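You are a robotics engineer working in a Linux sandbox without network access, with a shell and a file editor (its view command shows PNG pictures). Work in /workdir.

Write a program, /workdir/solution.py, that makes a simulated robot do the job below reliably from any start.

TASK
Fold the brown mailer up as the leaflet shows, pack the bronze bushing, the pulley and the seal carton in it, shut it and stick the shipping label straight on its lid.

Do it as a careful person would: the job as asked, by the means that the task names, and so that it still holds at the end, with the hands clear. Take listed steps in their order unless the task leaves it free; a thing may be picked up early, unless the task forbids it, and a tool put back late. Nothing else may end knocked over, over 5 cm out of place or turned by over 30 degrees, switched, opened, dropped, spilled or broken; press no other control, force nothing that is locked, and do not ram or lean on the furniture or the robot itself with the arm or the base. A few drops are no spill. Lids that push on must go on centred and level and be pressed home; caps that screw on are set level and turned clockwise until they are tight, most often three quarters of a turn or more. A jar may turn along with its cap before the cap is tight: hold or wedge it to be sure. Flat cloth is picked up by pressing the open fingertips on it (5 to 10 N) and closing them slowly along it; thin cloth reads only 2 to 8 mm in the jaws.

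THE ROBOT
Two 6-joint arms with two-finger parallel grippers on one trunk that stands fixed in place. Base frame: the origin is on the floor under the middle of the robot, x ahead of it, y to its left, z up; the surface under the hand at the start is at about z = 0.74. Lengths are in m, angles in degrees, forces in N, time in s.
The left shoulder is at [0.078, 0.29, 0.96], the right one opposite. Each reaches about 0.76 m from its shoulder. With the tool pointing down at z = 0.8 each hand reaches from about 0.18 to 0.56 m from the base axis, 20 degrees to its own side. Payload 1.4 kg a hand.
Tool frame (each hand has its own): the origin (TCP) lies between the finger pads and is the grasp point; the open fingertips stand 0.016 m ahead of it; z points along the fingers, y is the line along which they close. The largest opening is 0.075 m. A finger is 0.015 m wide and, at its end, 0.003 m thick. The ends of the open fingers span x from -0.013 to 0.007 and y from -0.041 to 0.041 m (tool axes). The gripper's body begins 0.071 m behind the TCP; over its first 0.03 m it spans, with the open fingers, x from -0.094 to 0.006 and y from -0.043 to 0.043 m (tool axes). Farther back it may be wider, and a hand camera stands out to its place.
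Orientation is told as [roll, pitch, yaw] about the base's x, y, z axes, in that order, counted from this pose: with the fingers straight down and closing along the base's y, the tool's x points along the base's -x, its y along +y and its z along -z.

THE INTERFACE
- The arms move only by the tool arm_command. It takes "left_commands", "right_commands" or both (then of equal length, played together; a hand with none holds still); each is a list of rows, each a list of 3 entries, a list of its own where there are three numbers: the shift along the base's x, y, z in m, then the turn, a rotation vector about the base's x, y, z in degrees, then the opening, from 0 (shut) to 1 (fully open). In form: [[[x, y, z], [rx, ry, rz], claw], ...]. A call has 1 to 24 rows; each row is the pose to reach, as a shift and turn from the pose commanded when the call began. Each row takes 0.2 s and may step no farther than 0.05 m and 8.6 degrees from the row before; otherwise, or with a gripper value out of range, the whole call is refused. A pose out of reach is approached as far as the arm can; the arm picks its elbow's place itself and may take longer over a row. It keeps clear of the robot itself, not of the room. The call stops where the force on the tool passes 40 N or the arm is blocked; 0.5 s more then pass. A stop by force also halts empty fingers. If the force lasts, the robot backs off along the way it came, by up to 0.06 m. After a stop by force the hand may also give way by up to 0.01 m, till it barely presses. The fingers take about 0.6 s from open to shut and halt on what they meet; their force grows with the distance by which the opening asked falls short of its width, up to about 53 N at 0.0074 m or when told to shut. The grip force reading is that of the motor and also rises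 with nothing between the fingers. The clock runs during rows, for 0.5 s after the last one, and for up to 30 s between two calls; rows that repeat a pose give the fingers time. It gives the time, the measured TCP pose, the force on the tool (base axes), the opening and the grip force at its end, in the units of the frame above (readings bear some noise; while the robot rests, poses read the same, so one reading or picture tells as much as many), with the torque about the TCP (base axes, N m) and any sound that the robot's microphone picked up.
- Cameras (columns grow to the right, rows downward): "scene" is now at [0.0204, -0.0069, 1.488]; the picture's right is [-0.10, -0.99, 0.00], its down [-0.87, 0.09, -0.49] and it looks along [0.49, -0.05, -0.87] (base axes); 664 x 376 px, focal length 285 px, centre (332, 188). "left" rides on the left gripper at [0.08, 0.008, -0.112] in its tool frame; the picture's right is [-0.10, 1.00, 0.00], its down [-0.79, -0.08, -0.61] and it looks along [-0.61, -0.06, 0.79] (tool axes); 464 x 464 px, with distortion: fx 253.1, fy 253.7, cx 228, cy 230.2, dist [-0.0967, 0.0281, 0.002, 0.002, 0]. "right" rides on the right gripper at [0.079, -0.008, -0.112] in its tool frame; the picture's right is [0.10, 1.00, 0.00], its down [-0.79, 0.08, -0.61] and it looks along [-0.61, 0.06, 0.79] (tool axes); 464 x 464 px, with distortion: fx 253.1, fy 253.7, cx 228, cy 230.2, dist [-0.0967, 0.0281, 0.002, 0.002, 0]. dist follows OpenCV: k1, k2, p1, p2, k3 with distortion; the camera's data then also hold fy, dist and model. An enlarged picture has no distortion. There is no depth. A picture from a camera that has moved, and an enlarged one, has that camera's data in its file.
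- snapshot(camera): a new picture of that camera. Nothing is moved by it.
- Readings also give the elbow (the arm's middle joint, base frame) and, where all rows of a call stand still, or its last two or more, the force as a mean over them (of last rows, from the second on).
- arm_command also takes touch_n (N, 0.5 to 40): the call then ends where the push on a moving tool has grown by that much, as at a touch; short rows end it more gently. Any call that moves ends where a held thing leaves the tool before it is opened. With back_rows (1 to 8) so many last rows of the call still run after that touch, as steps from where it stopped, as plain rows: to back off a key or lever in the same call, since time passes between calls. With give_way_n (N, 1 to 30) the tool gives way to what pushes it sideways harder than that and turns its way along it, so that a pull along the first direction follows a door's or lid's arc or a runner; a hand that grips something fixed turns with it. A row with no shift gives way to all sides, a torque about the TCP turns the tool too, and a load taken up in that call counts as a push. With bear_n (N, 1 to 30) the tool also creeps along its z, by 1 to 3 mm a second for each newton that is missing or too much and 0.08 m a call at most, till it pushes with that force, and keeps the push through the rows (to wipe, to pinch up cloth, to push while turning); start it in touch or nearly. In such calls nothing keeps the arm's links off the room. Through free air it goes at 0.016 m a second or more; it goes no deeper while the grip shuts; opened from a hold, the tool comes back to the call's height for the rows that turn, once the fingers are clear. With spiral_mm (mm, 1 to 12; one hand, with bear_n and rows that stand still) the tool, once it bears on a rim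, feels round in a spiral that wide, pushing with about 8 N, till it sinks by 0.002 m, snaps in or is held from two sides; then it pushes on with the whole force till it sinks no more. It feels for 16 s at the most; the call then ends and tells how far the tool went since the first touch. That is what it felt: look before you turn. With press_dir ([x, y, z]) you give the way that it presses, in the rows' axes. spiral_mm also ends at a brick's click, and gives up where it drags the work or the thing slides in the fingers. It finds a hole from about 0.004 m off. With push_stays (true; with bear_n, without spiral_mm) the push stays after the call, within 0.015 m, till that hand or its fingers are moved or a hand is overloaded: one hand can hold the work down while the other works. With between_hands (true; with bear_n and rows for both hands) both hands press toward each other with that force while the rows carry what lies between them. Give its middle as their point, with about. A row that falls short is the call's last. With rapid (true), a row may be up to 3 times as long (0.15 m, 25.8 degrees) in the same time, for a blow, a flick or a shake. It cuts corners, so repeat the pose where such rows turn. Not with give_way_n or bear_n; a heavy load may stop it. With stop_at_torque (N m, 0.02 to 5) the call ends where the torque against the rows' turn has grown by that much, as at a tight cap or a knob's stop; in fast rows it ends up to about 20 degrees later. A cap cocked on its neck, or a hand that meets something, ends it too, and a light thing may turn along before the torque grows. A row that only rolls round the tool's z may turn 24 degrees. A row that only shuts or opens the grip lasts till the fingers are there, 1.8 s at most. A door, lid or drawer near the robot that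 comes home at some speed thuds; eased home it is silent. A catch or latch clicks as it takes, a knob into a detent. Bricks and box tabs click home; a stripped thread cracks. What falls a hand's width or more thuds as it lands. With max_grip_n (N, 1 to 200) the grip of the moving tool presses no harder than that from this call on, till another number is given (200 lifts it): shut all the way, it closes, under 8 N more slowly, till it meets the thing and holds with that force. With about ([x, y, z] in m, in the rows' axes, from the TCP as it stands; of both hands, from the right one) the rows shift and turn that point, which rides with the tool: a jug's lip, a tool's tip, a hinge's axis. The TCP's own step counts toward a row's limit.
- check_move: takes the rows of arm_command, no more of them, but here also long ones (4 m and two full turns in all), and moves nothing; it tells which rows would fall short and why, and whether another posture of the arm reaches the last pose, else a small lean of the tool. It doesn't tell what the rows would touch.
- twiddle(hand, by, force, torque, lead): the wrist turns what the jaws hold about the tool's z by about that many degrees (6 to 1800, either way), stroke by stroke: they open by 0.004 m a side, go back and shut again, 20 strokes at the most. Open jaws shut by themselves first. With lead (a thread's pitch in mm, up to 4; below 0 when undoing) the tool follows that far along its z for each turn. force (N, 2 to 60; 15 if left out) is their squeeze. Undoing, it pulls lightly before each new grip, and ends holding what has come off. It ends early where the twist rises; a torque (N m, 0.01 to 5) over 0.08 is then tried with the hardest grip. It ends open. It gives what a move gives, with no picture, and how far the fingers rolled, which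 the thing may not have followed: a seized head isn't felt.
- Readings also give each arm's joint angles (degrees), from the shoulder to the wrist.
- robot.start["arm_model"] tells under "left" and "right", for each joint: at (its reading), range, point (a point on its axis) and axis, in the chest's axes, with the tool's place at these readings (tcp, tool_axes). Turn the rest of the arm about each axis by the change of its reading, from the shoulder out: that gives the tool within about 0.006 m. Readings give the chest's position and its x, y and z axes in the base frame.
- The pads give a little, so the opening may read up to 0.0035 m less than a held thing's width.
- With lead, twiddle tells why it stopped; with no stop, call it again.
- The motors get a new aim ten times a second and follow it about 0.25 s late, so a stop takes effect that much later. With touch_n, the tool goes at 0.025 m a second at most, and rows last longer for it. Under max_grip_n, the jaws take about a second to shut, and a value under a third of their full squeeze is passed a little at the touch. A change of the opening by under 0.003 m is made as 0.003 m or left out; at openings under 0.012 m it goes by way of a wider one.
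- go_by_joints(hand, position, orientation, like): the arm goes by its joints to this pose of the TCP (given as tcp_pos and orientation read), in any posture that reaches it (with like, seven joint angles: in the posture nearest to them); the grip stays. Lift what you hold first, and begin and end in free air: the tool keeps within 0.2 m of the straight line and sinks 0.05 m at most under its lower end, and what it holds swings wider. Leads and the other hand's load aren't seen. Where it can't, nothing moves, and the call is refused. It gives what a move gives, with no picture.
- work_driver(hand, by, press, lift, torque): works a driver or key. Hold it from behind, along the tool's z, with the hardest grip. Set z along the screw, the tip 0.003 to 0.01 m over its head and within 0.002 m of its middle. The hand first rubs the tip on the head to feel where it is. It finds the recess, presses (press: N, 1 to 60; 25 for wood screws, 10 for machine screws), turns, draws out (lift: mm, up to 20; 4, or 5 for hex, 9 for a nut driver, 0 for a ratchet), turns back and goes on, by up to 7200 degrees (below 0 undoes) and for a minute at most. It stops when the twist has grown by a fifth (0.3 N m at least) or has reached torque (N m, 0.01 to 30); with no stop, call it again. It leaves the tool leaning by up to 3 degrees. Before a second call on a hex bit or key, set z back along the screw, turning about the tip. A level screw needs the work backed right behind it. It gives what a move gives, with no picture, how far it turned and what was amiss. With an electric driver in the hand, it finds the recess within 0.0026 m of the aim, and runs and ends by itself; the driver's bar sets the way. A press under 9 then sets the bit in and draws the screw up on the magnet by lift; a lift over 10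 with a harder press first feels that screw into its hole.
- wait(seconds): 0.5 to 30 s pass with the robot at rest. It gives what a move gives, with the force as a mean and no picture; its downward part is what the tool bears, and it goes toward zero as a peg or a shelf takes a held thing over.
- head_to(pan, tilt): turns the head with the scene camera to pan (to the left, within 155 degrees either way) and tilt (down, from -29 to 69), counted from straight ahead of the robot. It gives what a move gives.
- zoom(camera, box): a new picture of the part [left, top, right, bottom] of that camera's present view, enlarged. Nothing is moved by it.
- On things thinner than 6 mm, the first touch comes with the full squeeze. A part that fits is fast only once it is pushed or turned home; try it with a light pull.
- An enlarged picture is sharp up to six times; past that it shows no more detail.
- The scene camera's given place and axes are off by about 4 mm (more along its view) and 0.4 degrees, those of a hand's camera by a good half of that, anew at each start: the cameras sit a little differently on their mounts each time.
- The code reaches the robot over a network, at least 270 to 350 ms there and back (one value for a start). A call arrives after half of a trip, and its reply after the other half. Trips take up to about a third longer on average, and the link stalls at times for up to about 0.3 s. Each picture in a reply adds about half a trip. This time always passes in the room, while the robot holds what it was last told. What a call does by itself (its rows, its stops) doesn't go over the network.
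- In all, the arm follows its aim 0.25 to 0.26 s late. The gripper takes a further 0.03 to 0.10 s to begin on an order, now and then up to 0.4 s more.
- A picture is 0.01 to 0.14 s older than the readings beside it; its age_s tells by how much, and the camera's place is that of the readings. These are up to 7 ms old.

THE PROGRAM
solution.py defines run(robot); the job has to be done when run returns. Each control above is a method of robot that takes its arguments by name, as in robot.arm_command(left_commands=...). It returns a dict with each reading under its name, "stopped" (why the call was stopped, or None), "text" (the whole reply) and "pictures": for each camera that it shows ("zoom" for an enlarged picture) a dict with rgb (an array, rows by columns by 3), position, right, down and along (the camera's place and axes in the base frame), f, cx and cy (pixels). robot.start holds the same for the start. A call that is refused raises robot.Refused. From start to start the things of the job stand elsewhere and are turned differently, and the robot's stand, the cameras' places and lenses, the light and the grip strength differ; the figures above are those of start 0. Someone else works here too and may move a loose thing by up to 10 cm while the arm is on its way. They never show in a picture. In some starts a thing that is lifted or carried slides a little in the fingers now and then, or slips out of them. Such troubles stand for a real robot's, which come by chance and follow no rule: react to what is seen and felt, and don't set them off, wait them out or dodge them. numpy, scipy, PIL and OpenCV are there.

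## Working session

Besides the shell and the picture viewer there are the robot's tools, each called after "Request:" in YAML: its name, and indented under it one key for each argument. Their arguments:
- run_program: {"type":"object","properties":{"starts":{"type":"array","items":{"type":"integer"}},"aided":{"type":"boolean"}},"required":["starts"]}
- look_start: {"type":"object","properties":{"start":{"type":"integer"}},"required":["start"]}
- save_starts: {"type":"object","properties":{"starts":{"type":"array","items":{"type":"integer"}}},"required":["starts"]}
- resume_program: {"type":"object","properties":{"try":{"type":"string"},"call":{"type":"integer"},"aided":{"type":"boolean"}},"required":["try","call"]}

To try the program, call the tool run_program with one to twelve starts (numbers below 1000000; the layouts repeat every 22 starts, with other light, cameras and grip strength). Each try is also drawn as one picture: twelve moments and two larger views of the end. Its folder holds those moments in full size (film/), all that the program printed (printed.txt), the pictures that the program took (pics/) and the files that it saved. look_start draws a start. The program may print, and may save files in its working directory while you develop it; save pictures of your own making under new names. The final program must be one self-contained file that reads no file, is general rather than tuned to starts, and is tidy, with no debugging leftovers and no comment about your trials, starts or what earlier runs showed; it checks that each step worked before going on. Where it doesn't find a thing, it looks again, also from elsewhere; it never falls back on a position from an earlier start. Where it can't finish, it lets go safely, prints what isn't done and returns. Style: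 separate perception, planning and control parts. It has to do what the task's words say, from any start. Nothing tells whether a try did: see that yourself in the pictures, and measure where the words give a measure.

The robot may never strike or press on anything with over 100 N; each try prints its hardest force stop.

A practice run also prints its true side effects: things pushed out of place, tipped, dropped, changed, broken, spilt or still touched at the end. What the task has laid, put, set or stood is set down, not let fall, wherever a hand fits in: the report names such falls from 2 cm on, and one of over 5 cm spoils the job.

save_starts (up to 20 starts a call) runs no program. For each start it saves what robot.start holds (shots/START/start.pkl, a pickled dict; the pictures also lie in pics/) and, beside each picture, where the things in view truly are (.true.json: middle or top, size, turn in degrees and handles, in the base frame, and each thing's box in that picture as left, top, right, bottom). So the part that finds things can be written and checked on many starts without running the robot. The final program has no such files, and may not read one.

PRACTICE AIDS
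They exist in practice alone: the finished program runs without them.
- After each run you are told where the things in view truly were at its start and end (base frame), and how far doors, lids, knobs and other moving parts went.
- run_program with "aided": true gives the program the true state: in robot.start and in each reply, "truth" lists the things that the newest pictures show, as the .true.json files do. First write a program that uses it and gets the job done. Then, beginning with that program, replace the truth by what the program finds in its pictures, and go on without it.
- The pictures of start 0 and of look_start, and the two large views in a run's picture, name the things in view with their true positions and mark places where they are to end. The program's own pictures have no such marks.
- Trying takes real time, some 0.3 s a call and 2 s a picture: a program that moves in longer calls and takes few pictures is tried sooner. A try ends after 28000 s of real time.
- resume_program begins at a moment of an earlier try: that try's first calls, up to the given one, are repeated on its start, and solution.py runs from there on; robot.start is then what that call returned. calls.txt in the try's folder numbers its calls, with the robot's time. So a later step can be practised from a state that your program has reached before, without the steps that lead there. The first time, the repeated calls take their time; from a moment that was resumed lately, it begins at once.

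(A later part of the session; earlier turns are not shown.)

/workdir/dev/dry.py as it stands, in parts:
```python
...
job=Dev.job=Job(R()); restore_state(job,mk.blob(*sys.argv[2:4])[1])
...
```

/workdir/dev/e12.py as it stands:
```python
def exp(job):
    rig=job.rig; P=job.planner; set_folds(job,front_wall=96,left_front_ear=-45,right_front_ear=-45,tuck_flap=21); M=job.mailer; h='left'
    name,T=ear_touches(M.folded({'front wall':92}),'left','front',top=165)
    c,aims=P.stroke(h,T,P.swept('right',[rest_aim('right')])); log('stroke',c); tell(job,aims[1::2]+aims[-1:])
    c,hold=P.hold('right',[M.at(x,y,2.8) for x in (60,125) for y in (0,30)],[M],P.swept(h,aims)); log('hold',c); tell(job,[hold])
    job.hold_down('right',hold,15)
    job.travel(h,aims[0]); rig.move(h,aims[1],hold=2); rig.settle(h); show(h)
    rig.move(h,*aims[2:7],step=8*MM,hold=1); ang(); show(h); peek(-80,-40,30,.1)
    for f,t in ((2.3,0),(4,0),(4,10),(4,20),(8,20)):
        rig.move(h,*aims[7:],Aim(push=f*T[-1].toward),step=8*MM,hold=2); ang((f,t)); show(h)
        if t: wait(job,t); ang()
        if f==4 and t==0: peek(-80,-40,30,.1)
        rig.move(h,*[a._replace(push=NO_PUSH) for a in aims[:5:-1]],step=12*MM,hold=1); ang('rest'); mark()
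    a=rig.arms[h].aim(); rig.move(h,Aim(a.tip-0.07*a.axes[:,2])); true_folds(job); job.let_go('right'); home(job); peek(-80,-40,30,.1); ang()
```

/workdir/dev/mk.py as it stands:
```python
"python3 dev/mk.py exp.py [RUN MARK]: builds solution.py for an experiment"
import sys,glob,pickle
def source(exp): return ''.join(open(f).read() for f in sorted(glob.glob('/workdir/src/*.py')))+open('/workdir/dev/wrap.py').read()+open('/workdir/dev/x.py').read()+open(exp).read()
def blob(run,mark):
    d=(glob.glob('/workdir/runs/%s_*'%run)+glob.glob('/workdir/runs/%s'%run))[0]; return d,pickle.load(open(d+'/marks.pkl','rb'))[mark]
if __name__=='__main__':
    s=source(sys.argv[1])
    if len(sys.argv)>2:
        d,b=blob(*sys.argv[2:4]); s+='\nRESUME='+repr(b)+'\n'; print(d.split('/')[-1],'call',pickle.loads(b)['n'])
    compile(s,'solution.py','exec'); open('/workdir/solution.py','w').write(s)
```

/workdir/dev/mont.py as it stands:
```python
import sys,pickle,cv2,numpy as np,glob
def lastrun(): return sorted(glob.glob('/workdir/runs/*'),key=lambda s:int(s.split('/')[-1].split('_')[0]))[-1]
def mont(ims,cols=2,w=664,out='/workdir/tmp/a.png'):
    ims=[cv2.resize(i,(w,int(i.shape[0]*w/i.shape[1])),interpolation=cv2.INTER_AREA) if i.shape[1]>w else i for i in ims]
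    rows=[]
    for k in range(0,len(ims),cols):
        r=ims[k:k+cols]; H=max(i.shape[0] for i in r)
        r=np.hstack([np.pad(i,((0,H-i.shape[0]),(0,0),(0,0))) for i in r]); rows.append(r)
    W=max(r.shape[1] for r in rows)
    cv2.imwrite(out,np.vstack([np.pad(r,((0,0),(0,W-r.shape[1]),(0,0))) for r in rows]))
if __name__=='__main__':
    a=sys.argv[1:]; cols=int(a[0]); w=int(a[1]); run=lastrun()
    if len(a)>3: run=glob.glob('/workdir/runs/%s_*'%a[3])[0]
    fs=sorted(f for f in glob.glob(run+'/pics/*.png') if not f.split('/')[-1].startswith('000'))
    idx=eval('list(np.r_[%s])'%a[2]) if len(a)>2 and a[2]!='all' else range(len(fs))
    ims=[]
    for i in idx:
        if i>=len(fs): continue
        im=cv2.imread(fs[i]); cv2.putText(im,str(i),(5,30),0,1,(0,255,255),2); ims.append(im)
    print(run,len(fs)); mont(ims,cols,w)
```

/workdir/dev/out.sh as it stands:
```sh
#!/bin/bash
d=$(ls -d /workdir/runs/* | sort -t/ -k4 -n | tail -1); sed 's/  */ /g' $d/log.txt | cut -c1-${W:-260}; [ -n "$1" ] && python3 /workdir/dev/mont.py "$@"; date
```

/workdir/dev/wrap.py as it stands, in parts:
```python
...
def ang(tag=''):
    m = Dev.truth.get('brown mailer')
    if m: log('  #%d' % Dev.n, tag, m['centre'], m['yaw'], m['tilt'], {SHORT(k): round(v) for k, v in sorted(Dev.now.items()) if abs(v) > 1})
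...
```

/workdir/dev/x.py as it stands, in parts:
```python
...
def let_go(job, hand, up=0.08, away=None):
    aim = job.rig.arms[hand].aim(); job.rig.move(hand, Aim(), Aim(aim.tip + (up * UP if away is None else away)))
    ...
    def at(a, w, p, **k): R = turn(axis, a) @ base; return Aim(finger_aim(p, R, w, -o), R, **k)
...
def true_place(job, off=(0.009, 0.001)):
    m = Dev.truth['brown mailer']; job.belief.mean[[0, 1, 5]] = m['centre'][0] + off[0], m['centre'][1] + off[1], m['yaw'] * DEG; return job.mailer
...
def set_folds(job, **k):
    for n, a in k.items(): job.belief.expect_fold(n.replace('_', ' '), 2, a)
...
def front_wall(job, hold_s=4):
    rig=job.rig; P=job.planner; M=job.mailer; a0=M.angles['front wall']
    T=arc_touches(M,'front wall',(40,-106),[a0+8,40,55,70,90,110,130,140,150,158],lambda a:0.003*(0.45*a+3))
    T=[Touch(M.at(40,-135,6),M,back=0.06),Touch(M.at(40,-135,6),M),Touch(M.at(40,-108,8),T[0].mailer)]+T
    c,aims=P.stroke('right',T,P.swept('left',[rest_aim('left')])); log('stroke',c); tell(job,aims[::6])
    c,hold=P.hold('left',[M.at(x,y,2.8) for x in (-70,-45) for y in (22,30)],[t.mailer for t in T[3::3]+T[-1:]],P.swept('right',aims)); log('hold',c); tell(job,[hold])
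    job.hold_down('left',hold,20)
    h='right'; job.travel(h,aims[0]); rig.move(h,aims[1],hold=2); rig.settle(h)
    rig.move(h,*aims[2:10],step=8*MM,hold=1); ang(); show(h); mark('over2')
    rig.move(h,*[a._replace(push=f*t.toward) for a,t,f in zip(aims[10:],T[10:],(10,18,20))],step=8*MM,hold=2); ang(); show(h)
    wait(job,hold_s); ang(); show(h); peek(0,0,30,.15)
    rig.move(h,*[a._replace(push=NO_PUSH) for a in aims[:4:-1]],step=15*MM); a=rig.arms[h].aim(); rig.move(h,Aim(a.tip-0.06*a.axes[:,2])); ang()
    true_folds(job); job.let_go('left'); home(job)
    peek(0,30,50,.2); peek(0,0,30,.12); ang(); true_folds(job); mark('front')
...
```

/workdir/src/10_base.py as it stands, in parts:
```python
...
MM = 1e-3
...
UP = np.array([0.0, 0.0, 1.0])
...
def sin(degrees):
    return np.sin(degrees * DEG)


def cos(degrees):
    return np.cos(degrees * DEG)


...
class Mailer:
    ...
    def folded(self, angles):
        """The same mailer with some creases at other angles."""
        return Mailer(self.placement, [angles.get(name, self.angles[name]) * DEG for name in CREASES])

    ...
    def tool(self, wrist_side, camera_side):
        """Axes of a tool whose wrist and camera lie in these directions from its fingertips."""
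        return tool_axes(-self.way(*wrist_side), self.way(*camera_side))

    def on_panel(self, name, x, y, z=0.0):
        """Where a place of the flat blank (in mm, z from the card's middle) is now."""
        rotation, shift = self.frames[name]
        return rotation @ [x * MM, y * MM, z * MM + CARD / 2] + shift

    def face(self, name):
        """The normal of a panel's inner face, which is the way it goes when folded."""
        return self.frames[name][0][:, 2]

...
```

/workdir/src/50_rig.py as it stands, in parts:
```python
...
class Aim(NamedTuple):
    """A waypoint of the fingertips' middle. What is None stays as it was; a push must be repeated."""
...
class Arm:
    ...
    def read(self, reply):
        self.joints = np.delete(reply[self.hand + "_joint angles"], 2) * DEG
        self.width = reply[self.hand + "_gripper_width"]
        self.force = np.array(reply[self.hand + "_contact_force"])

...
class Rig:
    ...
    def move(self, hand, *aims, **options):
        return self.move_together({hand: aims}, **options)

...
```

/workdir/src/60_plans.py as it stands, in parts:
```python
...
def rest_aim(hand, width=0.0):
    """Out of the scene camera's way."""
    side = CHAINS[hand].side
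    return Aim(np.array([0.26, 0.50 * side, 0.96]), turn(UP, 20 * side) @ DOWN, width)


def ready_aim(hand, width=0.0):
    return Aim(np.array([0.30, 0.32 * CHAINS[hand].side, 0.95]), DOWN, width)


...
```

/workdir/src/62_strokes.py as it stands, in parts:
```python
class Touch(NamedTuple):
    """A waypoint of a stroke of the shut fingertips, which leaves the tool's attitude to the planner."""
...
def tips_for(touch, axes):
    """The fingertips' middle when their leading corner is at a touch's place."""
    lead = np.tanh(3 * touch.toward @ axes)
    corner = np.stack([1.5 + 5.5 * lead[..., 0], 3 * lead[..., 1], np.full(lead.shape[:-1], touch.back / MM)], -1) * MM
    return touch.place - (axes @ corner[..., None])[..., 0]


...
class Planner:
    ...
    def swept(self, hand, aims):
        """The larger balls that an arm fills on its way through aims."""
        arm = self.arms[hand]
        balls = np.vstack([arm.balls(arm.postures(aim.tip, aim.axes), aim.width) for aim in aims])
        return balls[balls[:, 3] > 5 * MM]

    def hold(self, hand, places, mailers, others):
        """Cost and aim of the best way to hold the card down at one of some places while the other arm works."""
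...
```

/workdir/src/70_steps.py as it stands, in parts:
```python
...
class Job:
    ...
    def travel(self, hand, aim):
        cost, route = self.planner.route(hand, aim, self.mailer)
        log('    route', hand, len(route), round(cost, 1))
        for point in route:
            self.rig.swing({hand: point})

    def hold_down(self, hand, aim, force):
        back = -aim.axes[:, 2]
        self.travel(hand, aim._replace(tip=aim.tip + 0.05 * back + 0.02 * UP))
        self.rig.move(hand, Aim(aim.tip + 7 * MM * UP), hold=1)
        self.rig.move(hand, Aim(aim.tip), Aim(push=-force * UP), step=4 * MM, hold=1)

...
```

Request:
resume_program:
  try: "035_start5"
  call: 116
  aided: true

```text
start 5: the program ran to its end; ended at 326 s after 7 calls; force stops 0; side effects: mp box right side is still touched; mp box right front ear is still touched; picture: runs/037_start5/film.png
truly, at the start (base frame, m): brown mailer middle [0.353, 0.16, 0.741], turned -91.0 degrees; bronze bushing middle [0.293, 0.471, 0.749], turned 61.0 degrees; brown mailer inside top [0.357, 0.16, 0.743], turned -91.0 degrees; pulley middle [0.457, 0.446, 0.748], turned 45.0 degrees; seal carton middle [0.604, 0.357, 0.748], turned 109.0 degrees; shipping label middle [0.375, -0.267, 0.815], turned -94.0 degrees; label feeder middle [0.423, -0.27, 0.777], turned -94.0 degrees; brown mailer left front ear middle [0.274, 0.275, 0.741], turned to -0.0 degrees (shut 90.0, open 0.0); brown mailer left outer wall middle [0.356, 0.285, 0.741], turned to -0.0 degrees (shut 90.0, open 0.0); brown mailer left wall top middle [0.357, 0.32, 0.741], turned to -0.0 degrees (shut 90.0, open 0.0); brown mailer left inner wall middle [0.358, 0.354, 0.741], turned to -0.0 degrees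 (shut 90.0, open 0.0); brown mailer front wall middle [0.27, 0.162, 0.741], turned to 0.0 degrees (shut 90.0, open 0.0); brown mailer left back ear middle [0.437, 0.271, 0.741], turned to 0.0 degrees (shut 90.0, open 0.0); brown mailer back wall middle [0.436, 0.158, 0.741], turned to -0.0 degrees (shut 90.0, open 0.0); brown mailer right front ear middle [0.269, 0.05, 0.741], turned to -0.0 degrees (shut 90.0, open 0.0); brown mailer left lid wing middle [0.52, 0.261, 0.741], turned to 0.0 degrees (shut 90.0, open 0.0)
truly, at the end (base frame, m): brown mailer middle [0.392, 0.051, 0.741], turned 1.0 degrees; bronze bushing middle [0.293, 0.471, 0.749], turned 61.0 degrees; brown mailer inside top [0.392, 0.055, 0.743], turned 1.0 degrees; pulley middle [0.457, 0.446, 0.748], turned 45.0 degrees; seal carton middle [0.604, 0.357, 0.748], turned 109.0 degrees; shipping label middle [0.375, -0.267, 0.815], turned -94.0 degrees; brown mailer right outer wall middle [0.517, 0.054, 0.741], turned to -0.0 degrees (shut 90.0, open 0.0); brown mailer right wall top middle [0.552, 0.055, 0.741], turned to 0.2 degrees (shut 90.0, open 0.0); brown mailer right front ear middle [0.499, -0.012, 0.773], turned to -46.9 degrees (shut 90.0, open 0.0); brown mailer left front ear middle [0.288, -0.017, 0.773], turned to -45.3 degrees (shut 90.0, open 0.0); brown mailer right inner wall middle [0.586, 0.056, 0.742], turned to -0.0 degrees (shut 90.0, open 0.0); brown mailer front wall middle [0.393, 0.002, 0.773], turned to 93.6 degrees (shut 90.0, open 0.0); brown mailer right back ear middle [0.502, 0.135, 0.742], turned to 0.1 degrees (shut 90.0, open 0.0); brown mailer left outer wall middle [0.267, 0.048, 0.741], turned to -0.0 degrees (shut 90.0, open 0.0); brown mailer left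 wall top middle [0.232, 0.048, 0.742], turned to 0.0 degrees (shut 90.0, open 0.0); brown mailer back wall middle [0.39, 0.134, 0.742], turned to 0.0 degrees (shut 90.0, open 0.0)
truly, parts that move: brown mailer left front ear turns from 90 (shut) to 0 (open) degrees: -0 at the start, -78.9 to 0.1 on the way, -45.3 at the end; brown mailer left outer wall turns from 90 (shut) to 0 (open) degrees: -0 at the start, -0 to -0 on the way, -0 at the end; brown mailer left wall top turns from 90 (shut) to 0 (open) degrees: -0 at the start, -0 to -0 on the way, 0 at the end; brown mailer left inner wall turns from 90 (shut) to 0 (open) degrees: -0 at the start, -0 to -0 on the way, 0 at the end; brown mailer front wall turns from 90 (shut) to 0 (open) degrees: 0 at the start, 0 to 161.5 on the way, 93.6 at the end; brown mailer left back ear turns from 90 (shut) to 0 (open) degrees: 0 at the start, 0 to 0.2 on the way, 0.2 at the end; brown mailer back wall turns from 90 (shut) to 0 (open) degrees: -0 at the start, -0 to -0 on the way, 0 at the end; brown mailer right front ear turns from 90 (shut) to 0 (open) degrees: -0 at the start, -78.9 to 0.1 on the way, -46.9 at the end
```

```bash
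cd /workdir && dev/out.sh 3 520 0:10 | grep -v 'route\|lean'
```

```text
stroke 0.31819989374289126
hold 218.94316493144512
 #122 EXTRA {'left hand out of reach, approached as far as the arm can': 'row 1 (row 1: the arm would meet the other arm; short by 0.016 m and 5.0 degrees)'}
 ~~~^^^^^
 File "solution.py", line 1443, in exp
 job.travel(h,aims[0]); rig.move(h,aims[1],hold=2); rig.settle(h); show(h)
 ~~~~~~~~^^^^^^^^^^^^^^^^^^
 File "solution.py", line 896, in move
 return self.move_together({hand: aims}, **options)
 ~~~~~~~~~~~~~~~~~~^^^^^^^^^^^^^^^^^^^^^^^^^
 File "solution.py", line 893, in move_together
 return self.play({hand: rows[hand][1:] for hand in paths}, hold, **options)
 ~~~~~~~~~^^^^^^^^^^^^^^^^^^^^^^^^^^^^^^^^^^^^^^^^^^^^^^^^^^^^^^^^^^^
 File "solution.py", line 1310, in play
 try: return _play(s, rows, hold, **o)
 ~~~~~^^^^^^^^^^^^^^^^^^^^
 File "solution.py", line 860, in play
 raise Stopped(trouble)
<run_path>.Stopped: left hand out of reach, approached as far as the arm can: row 1 (row 1: the arm would meet the other arm; short by 0.016 m and 5.0 degrees)

 #122 failed [0.392, 0.051, 0.741] 1.0 0 {'fw': 94, 'lfe': -45, 'rfe': -47}
calls 123 real 18 s
/workdir/runs/037_start5 2
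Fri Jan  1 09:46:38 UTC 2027
```

View /workdir/tmp/a.png

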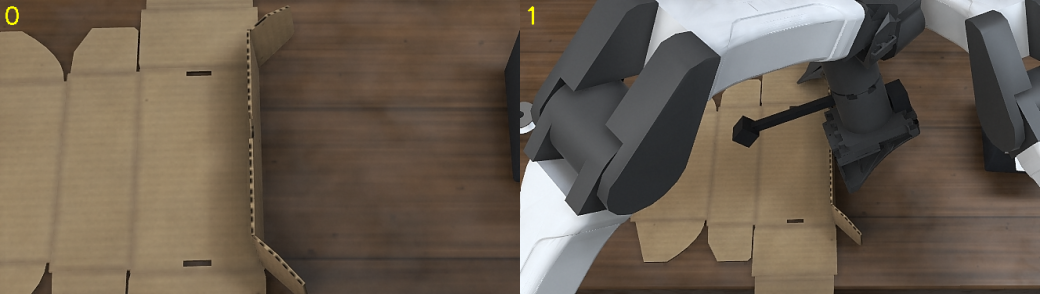

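```bash
cd /workdir && python3 - <<'E'
s=open('dev/e12.py').read()
s=s.replace("h='left'","h='right'").replace("P.swept('right',[rest_aim('right')])","P.swept('left',[rest_aim('left')])").replace("P.hold('right',[M.at(x,y,2.8) for x in (60,125) for y in (0,30)]","P.hold('left',[M.at(x,y,2.8) for x in (-60,0) for y in (80,130)]").replace("hold_down('right'","hold_down('left'").replace("let_go('right')","let_go('left')")
open('dev/e12.py','w').write(s)
E
python3 dev/dry.py dev/e12.py 035 front;  python3 dev/mk.py dev/e12.py 035 front
```

```text
stroke 0.2218752770355673
       [-106.  -85.   13.] lean 50 to -84 cam [-0.4 -0.6 -0.7]
       [-121.  -68.   11.] lean 50 to -84 cam [-0.1 -0.6 -0.8]
       [-124.  -40.   10.] lean 39 to -91 cam [ 0.6 -0.6 -0.5]
       [-108.  -15.   13.] lean 35 to -111 cam [ 0.6 -0.7 -0.3]
       [-80. -15.  11.] lean 22 to -151 cam [ 0.6 -0.8  0. ]
       [-57. -34.  12.] lean 27 to 176 cam [ 0.2 -1.   0.2]
       [-57. -34.  12.] lean 27 to 176 cam [ 0.2 -1.   0.2]
hold 0.00018331206308824018
       [ 1. 79.  3.] lean 0 to 0 cam [-0.6  0.8  0. ]
    route left 1 0.0
    route right 1 0.2
   ! 122 ['right'] 17 rows gap 87 margin 34 low 15 [array([ 49.4,  27. , 136.4, -13.3,  64.8, -69. ])]
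   ! 123 ['right'] 17 rows gap 39 margin 39 low 45 [array([ 61.8,  44.5, 101.4,  24.1, 113.5, -48.3])]
   ! 124 ['right'] 17 rows gap 39 margin 39 low 45 [array([ 49.5,  27.1, 136.4, -13.2,  64.8, -69. ])]
   ! 125 ['right'] 17 rows gap 38 margin 39 low 45 [array([ 61.8,  44.5, 101.5,  24.3, 113.6, -48.3])]
   ! 126 ['right'] 17 rows gap 39 margin 39 low 45 [array([ 49.5,  27.1, 136.4, -13.2,  64.8, -69. ])]
   ! 127 ['right'] 17 rows gap 38 margin 39 low 45 [array([ 61.8,  44.5, 101.5,  24.3, 113.6, -48.3])]
   ! 128 ['right'] 17 rows gap 39 margin 39 low 45 [array([ 49.5,  27.1, 136.4, -13.2,  64.8, -69. ])]
   ! 129 ['right'] 17 rows gap 38 margin 39 low 45 [array([ 61.8,  44.5, 101.5,  24.3, 113.6, -48.3])]
   ! 130 ['right'] 17 rows gap 39 margin 39 low 45 [array([ 49.5,  27.1, 136.4, -13.2,  64.8, -69. ])]
   ! 131 ['right'] 18 rows gap 38 margin 39 low 45 [array([ 61.7,  44.5, 101.5,  24.5, 113.7, -48.3])]
   ! 132 ['right'] 18 rows gap 38 margin 39 low 45 [array([ 49.5,  27.1, 136.4, -13.2,  64.8, -69. ])]
    route left 1 0.0
    route right 1 0.1
ok 136
035_start5 call 116
```

Request:
resume_program:
  try: "035_start5"
  call: 116
  aided: true

```text
start 5: the program ran to its end; ended at 446 s after 28 calls; force stops 0; side effects: none; picture: runs/038_start5/film.png
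truly, at the start (base frame, m): brown mailer middle [0.353, 0.16, 0.741], turned -91.0 degrees; bronze bushing middle [0.293, 0.471, 0.749], turned 61.0 degrees; brown mailer inside top [0.357, 0.16, 0.743], turned -91.0 degrees; pulley middle [0.457, 0.446, 0.748], turned 45.0 degrees; seal carton middle [0.604, 0.357, 0.748], turned 109.0 degrees; shipping label middle [0.375, -0.267, 0.815], turned -94.0 degrees; label feeder middle [0.423, -0.27, 0.777], turned -94.0 degrees; brown mailer left front ear middle [0.274, 0.275, 0.741], turned to -0.0 degrees (shut 90.0, open 0.0); brown mailer left outer wall middle [0.356, 0.285, 0.741], turned to -0.0 degrees (shut 90.0, open 0.0); brown mailer left wall top middle [0.357, 0.32, 0.741], turned to -0.0 degrees (shut 90.0, open 0.0); brown mailer left inner wall middle [0.358, 0.354, 0.741], turned to -0.0 degrees (shut 90.0, open 0.0); brown mailer front wall middle [0.27, 0.162, 0.741], turned to 0.0 degrees (shut 90.0, open 0.0); brown mailer left back ear middle [0.437, 0.271, 0.741], turned to 0.0 degrees (shut 90.0, open 0.0); brown mailer back wall middle [0.436, 0.158, 0.741], turned to -0.0 degrees (shut 90.0, open 0.0); brown mailer right front ear middle [0.269, 0.05, 0.741], turned to -0.0 degrees (shut 90.0, open 0.0); brown mailer left lid wing middle [0.52, 0.261, 0.741], turned to 0.0 degrees (shut 90.0, open 0.0)
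truly, at the end (base frame, m): brown mailer middle [0.395, 0.05, 0.742], turned 3.0 degrees; bronze bushing middle [0.293, 0.471, 0.749], turned 61.0 degrees; brown mailer inside top [0.395, 0.054, 0.743], turned 3.0 degrees; pulley middle [0.457, 0.446, 0.748], turned 45.0 degrees; seal carton middle [0.604, 0.357, 0.748], turned 109.0 degrees; shipping label middle [0.375, -0.267, 0.815], turned -94.0 degrees; brown mailer tuck flap middle [0.384, 0.29, 0.751], turned to 20.6 degrees (shut 90.0, open 0.0); label feeder middle [0.423, -0.27, 0.777], turned -94.0 degrees; brown mailer left lid wing middle [0.283, 0.21, 0.742], turned to 0.1 degrees (shut 90.0, open 0.0); brown mailer lid middle [0.388, 0.214, 0.742], turned to 0.0 degrees (shut 90.0, open 0.0); brown mailer left back ear middle [0.279, 0.127, 0.742], turned to 0.2 degrees (shut 90.0, open 0.0); brown mailer back wall middle [0.391, 0.133, 0.742], turned to -0.0 degrees (shut 90.0, open 0.0); brown mailer right lid wing middle [0.493, 0.219, 0.742], turned to 0.1 degrees (shut 90.0, open 0.0); brown mailer left outer wall middle [0.27, 0.045, 0.742], turned to 0.0 degrees (shut 90.0, open 0.0); brown mailer right back ear middle [0.504, 0.137, 0.742], turned to 0.1 degrees (shut 90.0, open 0.0); brown mailer left wall top middle [0.235, 0.043, 0.742], turned to 0.0 degrees (shut 90.0, open 0.0)
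truly, parts that move: brown mailer left front ear turns from 90 (shut) to 0 (open) degrees: -0 at the start, -45.3 to 172 on the way, 103.5 at the end; brown mailer left outer wall turns from 90 (shut) to 0 (open) degrees: -0 at the start, -0 to -0 on the way, 0 at the end; brown mailer left wall top turns from 90 (shut) to 0 (open) degrees: -0 at the start, -0 to -0 on the way, 0 at the end; brown mailer left inner wall turns from 90 (shut) to 0 (open) degrees: -0 at the start, -0 to -0 on the way, -0 at the end; brown mailer front wall turns from 90 (shut) to 0 (open) degrees: 0 at the start, 0 to 96.9 on the way, 81.1 at the end; brown mailer left back ear turns from 90 (shut) to 0 (open) degrees: 0 at the start, 0 to 0.2 on the way, 0.2 at the end; brown mailer back wall turns from 90 (shut) to 0 (open) degrees: -0 at the start, -0 to 0.7 on the way, -0 at the end; brown mailer right front ear turns from 90 (shut) to 0 (open) degrees: -0 at the start, -45.5 to -0 on the way, -45.5 at the end
```

```bash
cd /workdir && dev/out.sh 3 520 0:10 | grep -v 'route\|lean'
```

```text
stroke 0.2218752770355673
hold 0.00018331206308824018
 r tip [-105.8 -84.4 12.4] lag [ 0.1 -0.8 0.5] F [-1.5 -1.4 0.6] w 0.0
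 #123 [0.393, 0.051, 0.742] 2.0 0 {'fw': 94, 'lfe': 39}
 r tip [-119.2 -29.1 9.2] lag [0.7 3.6 3.1] F [-3.3 -2.7 0.3] w 0.0
 #125 (2.3, 0) [0.393, 0.051, 0.742] 2.0 0 {'fw': 87, 'lfe': 172}
 r tip [-59. -37.2 10.4] lag [2. 3.4 1.7] F [ 0.6 1.4 -0.6] w 0.0
 #126 rest [0.393, 0.051, 0.742] 2.0 0 {'fw': 87, 'lfe': 93}
 #127 (4, 0) [0.393, 0.051, 0.742] 2.0 0 {'fw': 81, 'lfe': 172}
 r tip [-56.5 -37.8 12.1] lag [-0.5 4. -0. ] F [-1.6 4.8 -1.5] w 0.0
 #129 rest [0.393, 0.051, 0.742] 2.0 0 {'fw': 81, 'lfe': 99}
 #130 (4, 10) [0.393, 0.051, 0.742] 2.0 0 {'fw': 81, 'lfe': 172}
 r tip [-56.6 -39.1 13.7] lag [-0.4 5.3 -1.6] F [-0.5 4.2 -0.9] w 0.0
 #131 [0.394, 0.051, 0.742] 2.0 0 {'fw': 81, 'lfe': 172}
 #132 rest [0.394, 0.051, 0.742] 2.0 0 {'fw': 81, 'lfe': 103}
 #133 (4, 20) [0.394, 0.051, 0.742] 2.0 0 {'fw': 81, 'lfe': 172}
 r tip [-57.6 -38.6 12.3] lag [ 0.7 4.7 -0.2] F [-1.6 3.6 -1.3] w 0.0
 #134 [0.394, 0.051, 0.742] 2.0 0 {'fw': 81, 'lfe': 172}
 #135 rest [0.394, 0.051, 0.742] 2.0 0 {'fw': 81, 'lfe': 104}
 #136 (8, 20) [0.394, 0.051, 0.742] 2.0 0 {'fw': 81, 'lfe': 172}
 r tip [-56.9 -38.4 11.1] lag [-0.1 4.5 1. ] F [-2.4 6.4 0.3] w 0.0
 #137 [0.395, 0.05, 0.742] 3.0 1 {'fw': 78, 'lfe': 172}
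 #138 rest [0.395, 0.05, 0.742] 3.0 0 {'fw': 81, 'lfe': 104}
 #144 [0.395, 0.05, 0.742] 3.0 0 {'tf': 21}
calls 144 real 183 s
/workdir/runs/038_start5 4
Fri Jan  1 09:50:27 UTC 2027
```

View /workdir/tmp/a.png

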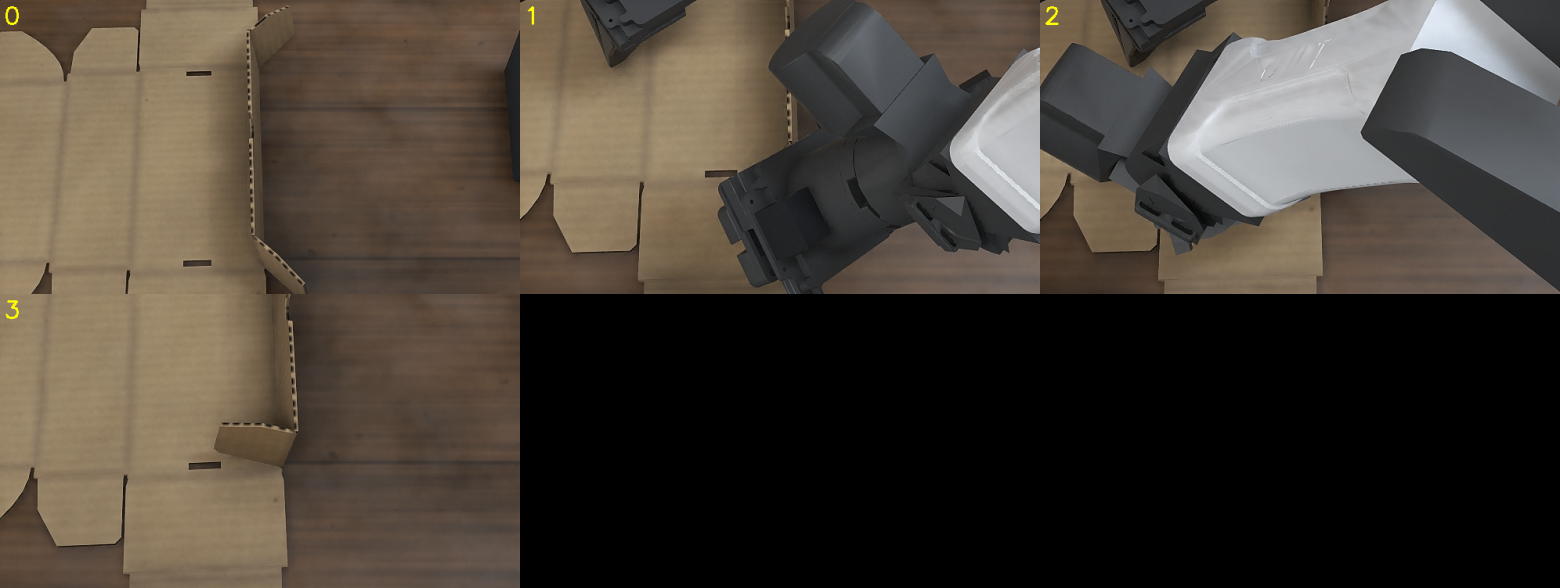

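```bash
cd /workdir && cat > dev/e13.py <<'E'
def exp(job):
    rig=job.rig; P=job.planner; M=true_place(job,(0.0105,-0.0005)); set_folds(job,front_wall=81); h='right'
    job.hold_down('left',Aim(M.at(0,80,3),M.tool((0,.2,1),(-1,0,0)),0.0),15)
    R=M.tool((0,-sin(35),cos(35)),(-1,0,0))
    def at(a):
        m=M.folded({'front wall':a}); return Aim(tips_for(Touch(m.on_panel('front wall',30,-106,-1.4),m,m.face('front wall')),R),R,0.0)
    job.travel(h,Aim(at(65).tip-0.06*R[:,2],R,0.0)); rig.move(h,at(65))
    for a in (90,98,108,125):
        rig.move(h,at(80),at(a),step=6*MM,hold=2); ang(a); rig.move(h,at(80),at(65),step=8*MM,hold=1); ang('rest')
    # push it outward
    rig.move(h,Aim(at(65).tip+0.06*UP)); R=M.tool((-.3,.35,1),(-1,0,0))
    def back(a):
        m=M.folded({'front wall':a}); return Aim(tips_for(Touch(m.on_panel('front wall',30,-106,1.4),m,-m.face('front wall')),R),R,0.0)
    job.let_go('left'); job.travel('left',ready_aim('left'))
    job.travel(h,Aim(back(115).tip+0.05*UP,R,0.0)); rig.move(h,back(115))
    for a in (88,78,68):
        rig.move(h,back(100),back(a),step=6*MM,hold=2); ang(a); rig.move(h,back(100),back(115),step=8*MM,hold=1); ang('rest')
E
python3 dev/dry.py dev/e13.py 038 143;  python3 dev/mk.py dev/e13.py 038 143
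```

```text
    route left 1 0.0
    route right 1 0.1
    route left 1 0.0
    route right 1 inf
038_start5 call 143Traceback (most recent call last):
  File "/workdir/dev/dry.py", line 24, in <module>
    exp(job); print('ok',Dev.n)
    ~~~^^^^^
  File "solution.py", line 1451, in exp
  File "solution.py", line 1260, in travel
  File "solution.py", line 905, in swing
Failure: the right hand cannot reach [0.4 0.  0.8]
```

```bash
cd /workdir && python3 - <<'E'
s=open('dev/e13.py').read()
s=s.replace("R=M.tool((-.3,.35,1),(-1,0,0))","R=M.tool((-.3,.5,1),(-1,0,0))").replace("job.let_go('left'); job.travel('left',ready_aim('left'))","job.let_go('left'); job.travel('right',ready_aim('right')); h='left'")
open('dev/e13.py','w').write(s)
E
python3 dev/dry.py dev/e13.py 038 143 &&  python3 dev/mk.py dev/e13.py 038 143
```

```text
    route left 1 0.0
    route right 1 0.1
    route right 1 0.1
    route left 1 0.1
ok 167
038_start5 call 143
```

Request:
resume_program:
  try: "038_start5"
  call: 143
  aided: true

```text
start 5: the program ran to its end; ended at 501 s after 24 calls; force stops 0; side effects: none; picture: runs/039_start5/film.png
truly, at the start (base frame, m): brown mailer middle [0.353, 0.16, 0.741], turned -91.0 degrees; bronze bushing middle [0.293, 0.471, 0.749], turned 61.0 degrees; brown mailer inside top [0.357, 0.16, 0.743], turned -91.0 degrees; pulley middle [0.457, 0.446, 0.748], turned 45.0 degrees; seal carton middle [0.604, 0.357, 0.748], turned 109.0 degrees; shipping label middle [0.375, -0.267, 0.815], turned -94.0 degrees; label feeder middle [0.423, -0.27, 0.777], turned -94.0 degrees; brown mailer left front ear middle [0.274, 0.275, 0.741], turned to -0.0 degrees (shut 90.0, open 0.0); brown mailer left outer wall middle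 [0.356, 0.285, 0.741], turned to -0.0 degrees (shut 90.0, open 0.0); brown mailer left wall top middle [0.357, 0.32, 0.741], turned to -0.0 degrees (shut 90.0, open 0.0); brown mailer left inner wall middle [0.358, 0.354, 0.741], turned to -0.0 degrees (shut 90.0, open 0.0); brown mailer front wall middle [0.27, 0.162, 0.741], turned to 0.0 degrees (shut 90.0, open 0.0); brown mailer left back ear middle [0.437, 0.271, 0.741], turned to 0.0 degrees (shut 90.0, open 0.0); brown mailer back wall middle [0.436, 0.158, 0.741], turned to -0.0 degrees (shut 90.0, open 0.0); brown mailer right front ear middle [0.269, 0.05, 0.741], turned to -0.0 degrees (shut 90.0, open 0.0); brown mailer left lid wing middle [0.52, 0.261, 0.741], turned to 0.0 degrees (shut 90.0, open 0.0)
truly, at the end (base frame, m): brown mailer middle [0.396, 0.034, 0.742], turned 1.0 degrees; bronze bushing middle [0.293, 0.471, 0.749], turned 61.0 degrees; brown mailer inside top [0.396, 0.038, 0.743], turned 1.0 degrees; pulley middle [0.457, 0.446, 0.748], turned 45.0 degrees; shipping label middle [0.375, -0.267, 0.815], turned -94.0 degrees; brown mailer front wall middle [0.397, -0.02, 0.773], turned to 86.5 degrees (shut 90.0, open 0.0); brown mailer back wall middle [0.394, 0.117, 0.742], turned to -0.0 degrees (shut 90.0, open 0.0); brown mailer right front ear middle [0.504, -0.034, 0.771], turned to -45.5 degrees (shut 90.0, open 0.0); brown mailer right outer wall middle [0.521, 0.036, 0.742], turned to -0.0 degrees (shut 90.0, open 0.0); brown mailer left front ear middle [0.312, 0.0, 0.773], turned to 103.4 degrees (shut 90.0, open 0.0); brown mailer right back ear middle [0.507, 0.118, 0.742], turned to 0.1 degrees (shut 90.0, open 0.0); brown mailer right wall top middle [0.556, 0.037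, 0.742], turned to 0.0 degrees (shut 90.0, open 0.0); brown mailer left outer wall middle [0.271, 0.031, 0.742], turned to 0.0 degrees (shut 90.0, open 0.0); brown mailer left back ear middle [0.282, 0.113, 0.742], turned to 0.2 degrees (shut 90.0, open 0.0); brown mailer lid middle [0.393, 0.198, 0.741], turned to 0.0 degrees (shut 90.0, open 0.0); brown mailer right inner wall middle [0.59, 0.038, 0.742], turned to -0.0 degrees (shut 90.0, open 0.0)
truly, parts that move: brown mailer left front ear turns from 90 (shut) to 0 (open) degrees: -0 at the start, -45.3 to 172 on the way, 103.4 at the end; brown mailer left outer wall turns from 90 (shut) to 0 (open) degrees: -0 at the start, -0 to 0.2 on the way, 0 at the end; brown mailer left wall top turns from 90 (shut) to 0 (open) degrees: -0 at the start, -0 to -0 on the way, 0 at the end; brown mailer left inner wall turns from 90 (shut) to 0 (open) degrees: -0 at the start, -0 to -0 on the way, -0 at the end; brown mailer front wall turns from 90 (shut) to 0 (open) degrees: 0 at the start, 0 to 96.9 on the way, 86.5 at the end; brown mailer left back ear turns from 90 (shut) to 0 (open) degrees: 0 at the start, 0 to 0.2 on the way, 0.2 at the end; brown mailer back wall turns from 90 (shut) to 0 (open) degrees: -0 at the start, -0 to 1.3 on the way, -0 at the end; brown mailer right front ear turns from 90 (shut) to 0 (open) degrees: -0 at the start, -45.5 to -0 on the way, -45.5 at the end
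```

```bash
cd /workdir && dev/out.sh | grep -v 'route\|lean'
```

```text
 #149 90 [0.395, 0.05, 0.742] 3.0 0 {'fw': 86, 'lfe': 104, 'rfe': -46}
 #150 rest [0.395, 0.05, 0.742] 3.0 0 {'fw': 86, 'lfe': 104, 'rfe': -46}
 #151 98 [0.395, 0.05, 0.742] 3.0 0 {'fw': 93, 'lfe': 104, 'rfe': -46}
 #152 rest [0.395, 0.05, 0.742] 3.0 0 {'fw': 93, 'lfe': 104, 'rfe': -46}
 #153 108 [0.395, 0.05, 0.743] 3.0 1 {'bw': 1, 'fw': 93, 'lfe': 104, 'rfe': -46}
 #154 rest [0.395, 0.05, 0.742] 3.0 0 {'fw': 93, 'lfe': 104, 'rfe': -46}
 #155 125 [0.395, 0.05, 0.742] 3.0 0 {'fw': 93, 'lfe': 104, 'rfe': -46}
 #156 rest [0.395, 0.05, 0.742] 3.0 0 {'fw': 93, 'lfe': 104, 'rfe': -46}
 #162 88 [0.395, 0.049, 0.742] 2.0 0 {'fw': 92, 'lfe': 104, 'rfe': -46}
 #163 rest [0.395, 0.049, 0.742] 2.0 0 {'fw': 92, 'lfe': 104, 'rfe': -46}
 #164 78 [0.395, 0.042, 0.742] 2.0 0 {'fw': 89, 'lfe': 104, 'rfe': -46}
 #165 rest [0.395, 0.042, 0.742] 2.0 0 {'fw': 89, 'lfe': 104, 'rfe': -46}
 #166 68 [0.396, 0.034, 0.742] 1.0 0 {'fw': 86, 'lfe': 103, 'rfe': -46}
 #167 rest [0.396, 0.034, 0.742] 1.0 0 {'fw': 86, 'lfe': 103, 'rfe': -46}
calls 167 real 57 s
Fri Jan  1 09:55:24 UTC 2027
```

```bash
cd /workdir && wc -l src/*.py dev/*.py
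```

```text
  229 src/10_base.py
  155 src/20_arm.py
  129 src/30_belief.py
  185 src/35_edges.py
  230 src/50_rig.py
   41 src/55_eyes.py
   82 src/60_plans.py
  131 src/62_strokes.py
   88 src/70_steps.py
   24 dev/dry.py
    7 dev/e1.py
   21 dev/e10.py
    4 dev/e11.py
   14 dev/e12.py
   17 dev/e13.py
   19 dev/e2.py
   10 dev/e3.py
   14 dev/e4.py
   16 dev/e5.py
   21 dev/e6.py
   15 dev/e7.py
    3 dev/e8.py
   15 dev/e9.py
    9 dev/fake.py
   19 dev/gview.py
   43 dev/kin.py
   29 dev/lay.py
   10 dev/mk.py
   48 dev/model.py
   20 dev/mont.py
   13 dev/off.py
   14 dev/rect.py
   66 dev/wrap.py
  100 dev/x.py
 1841 total
```

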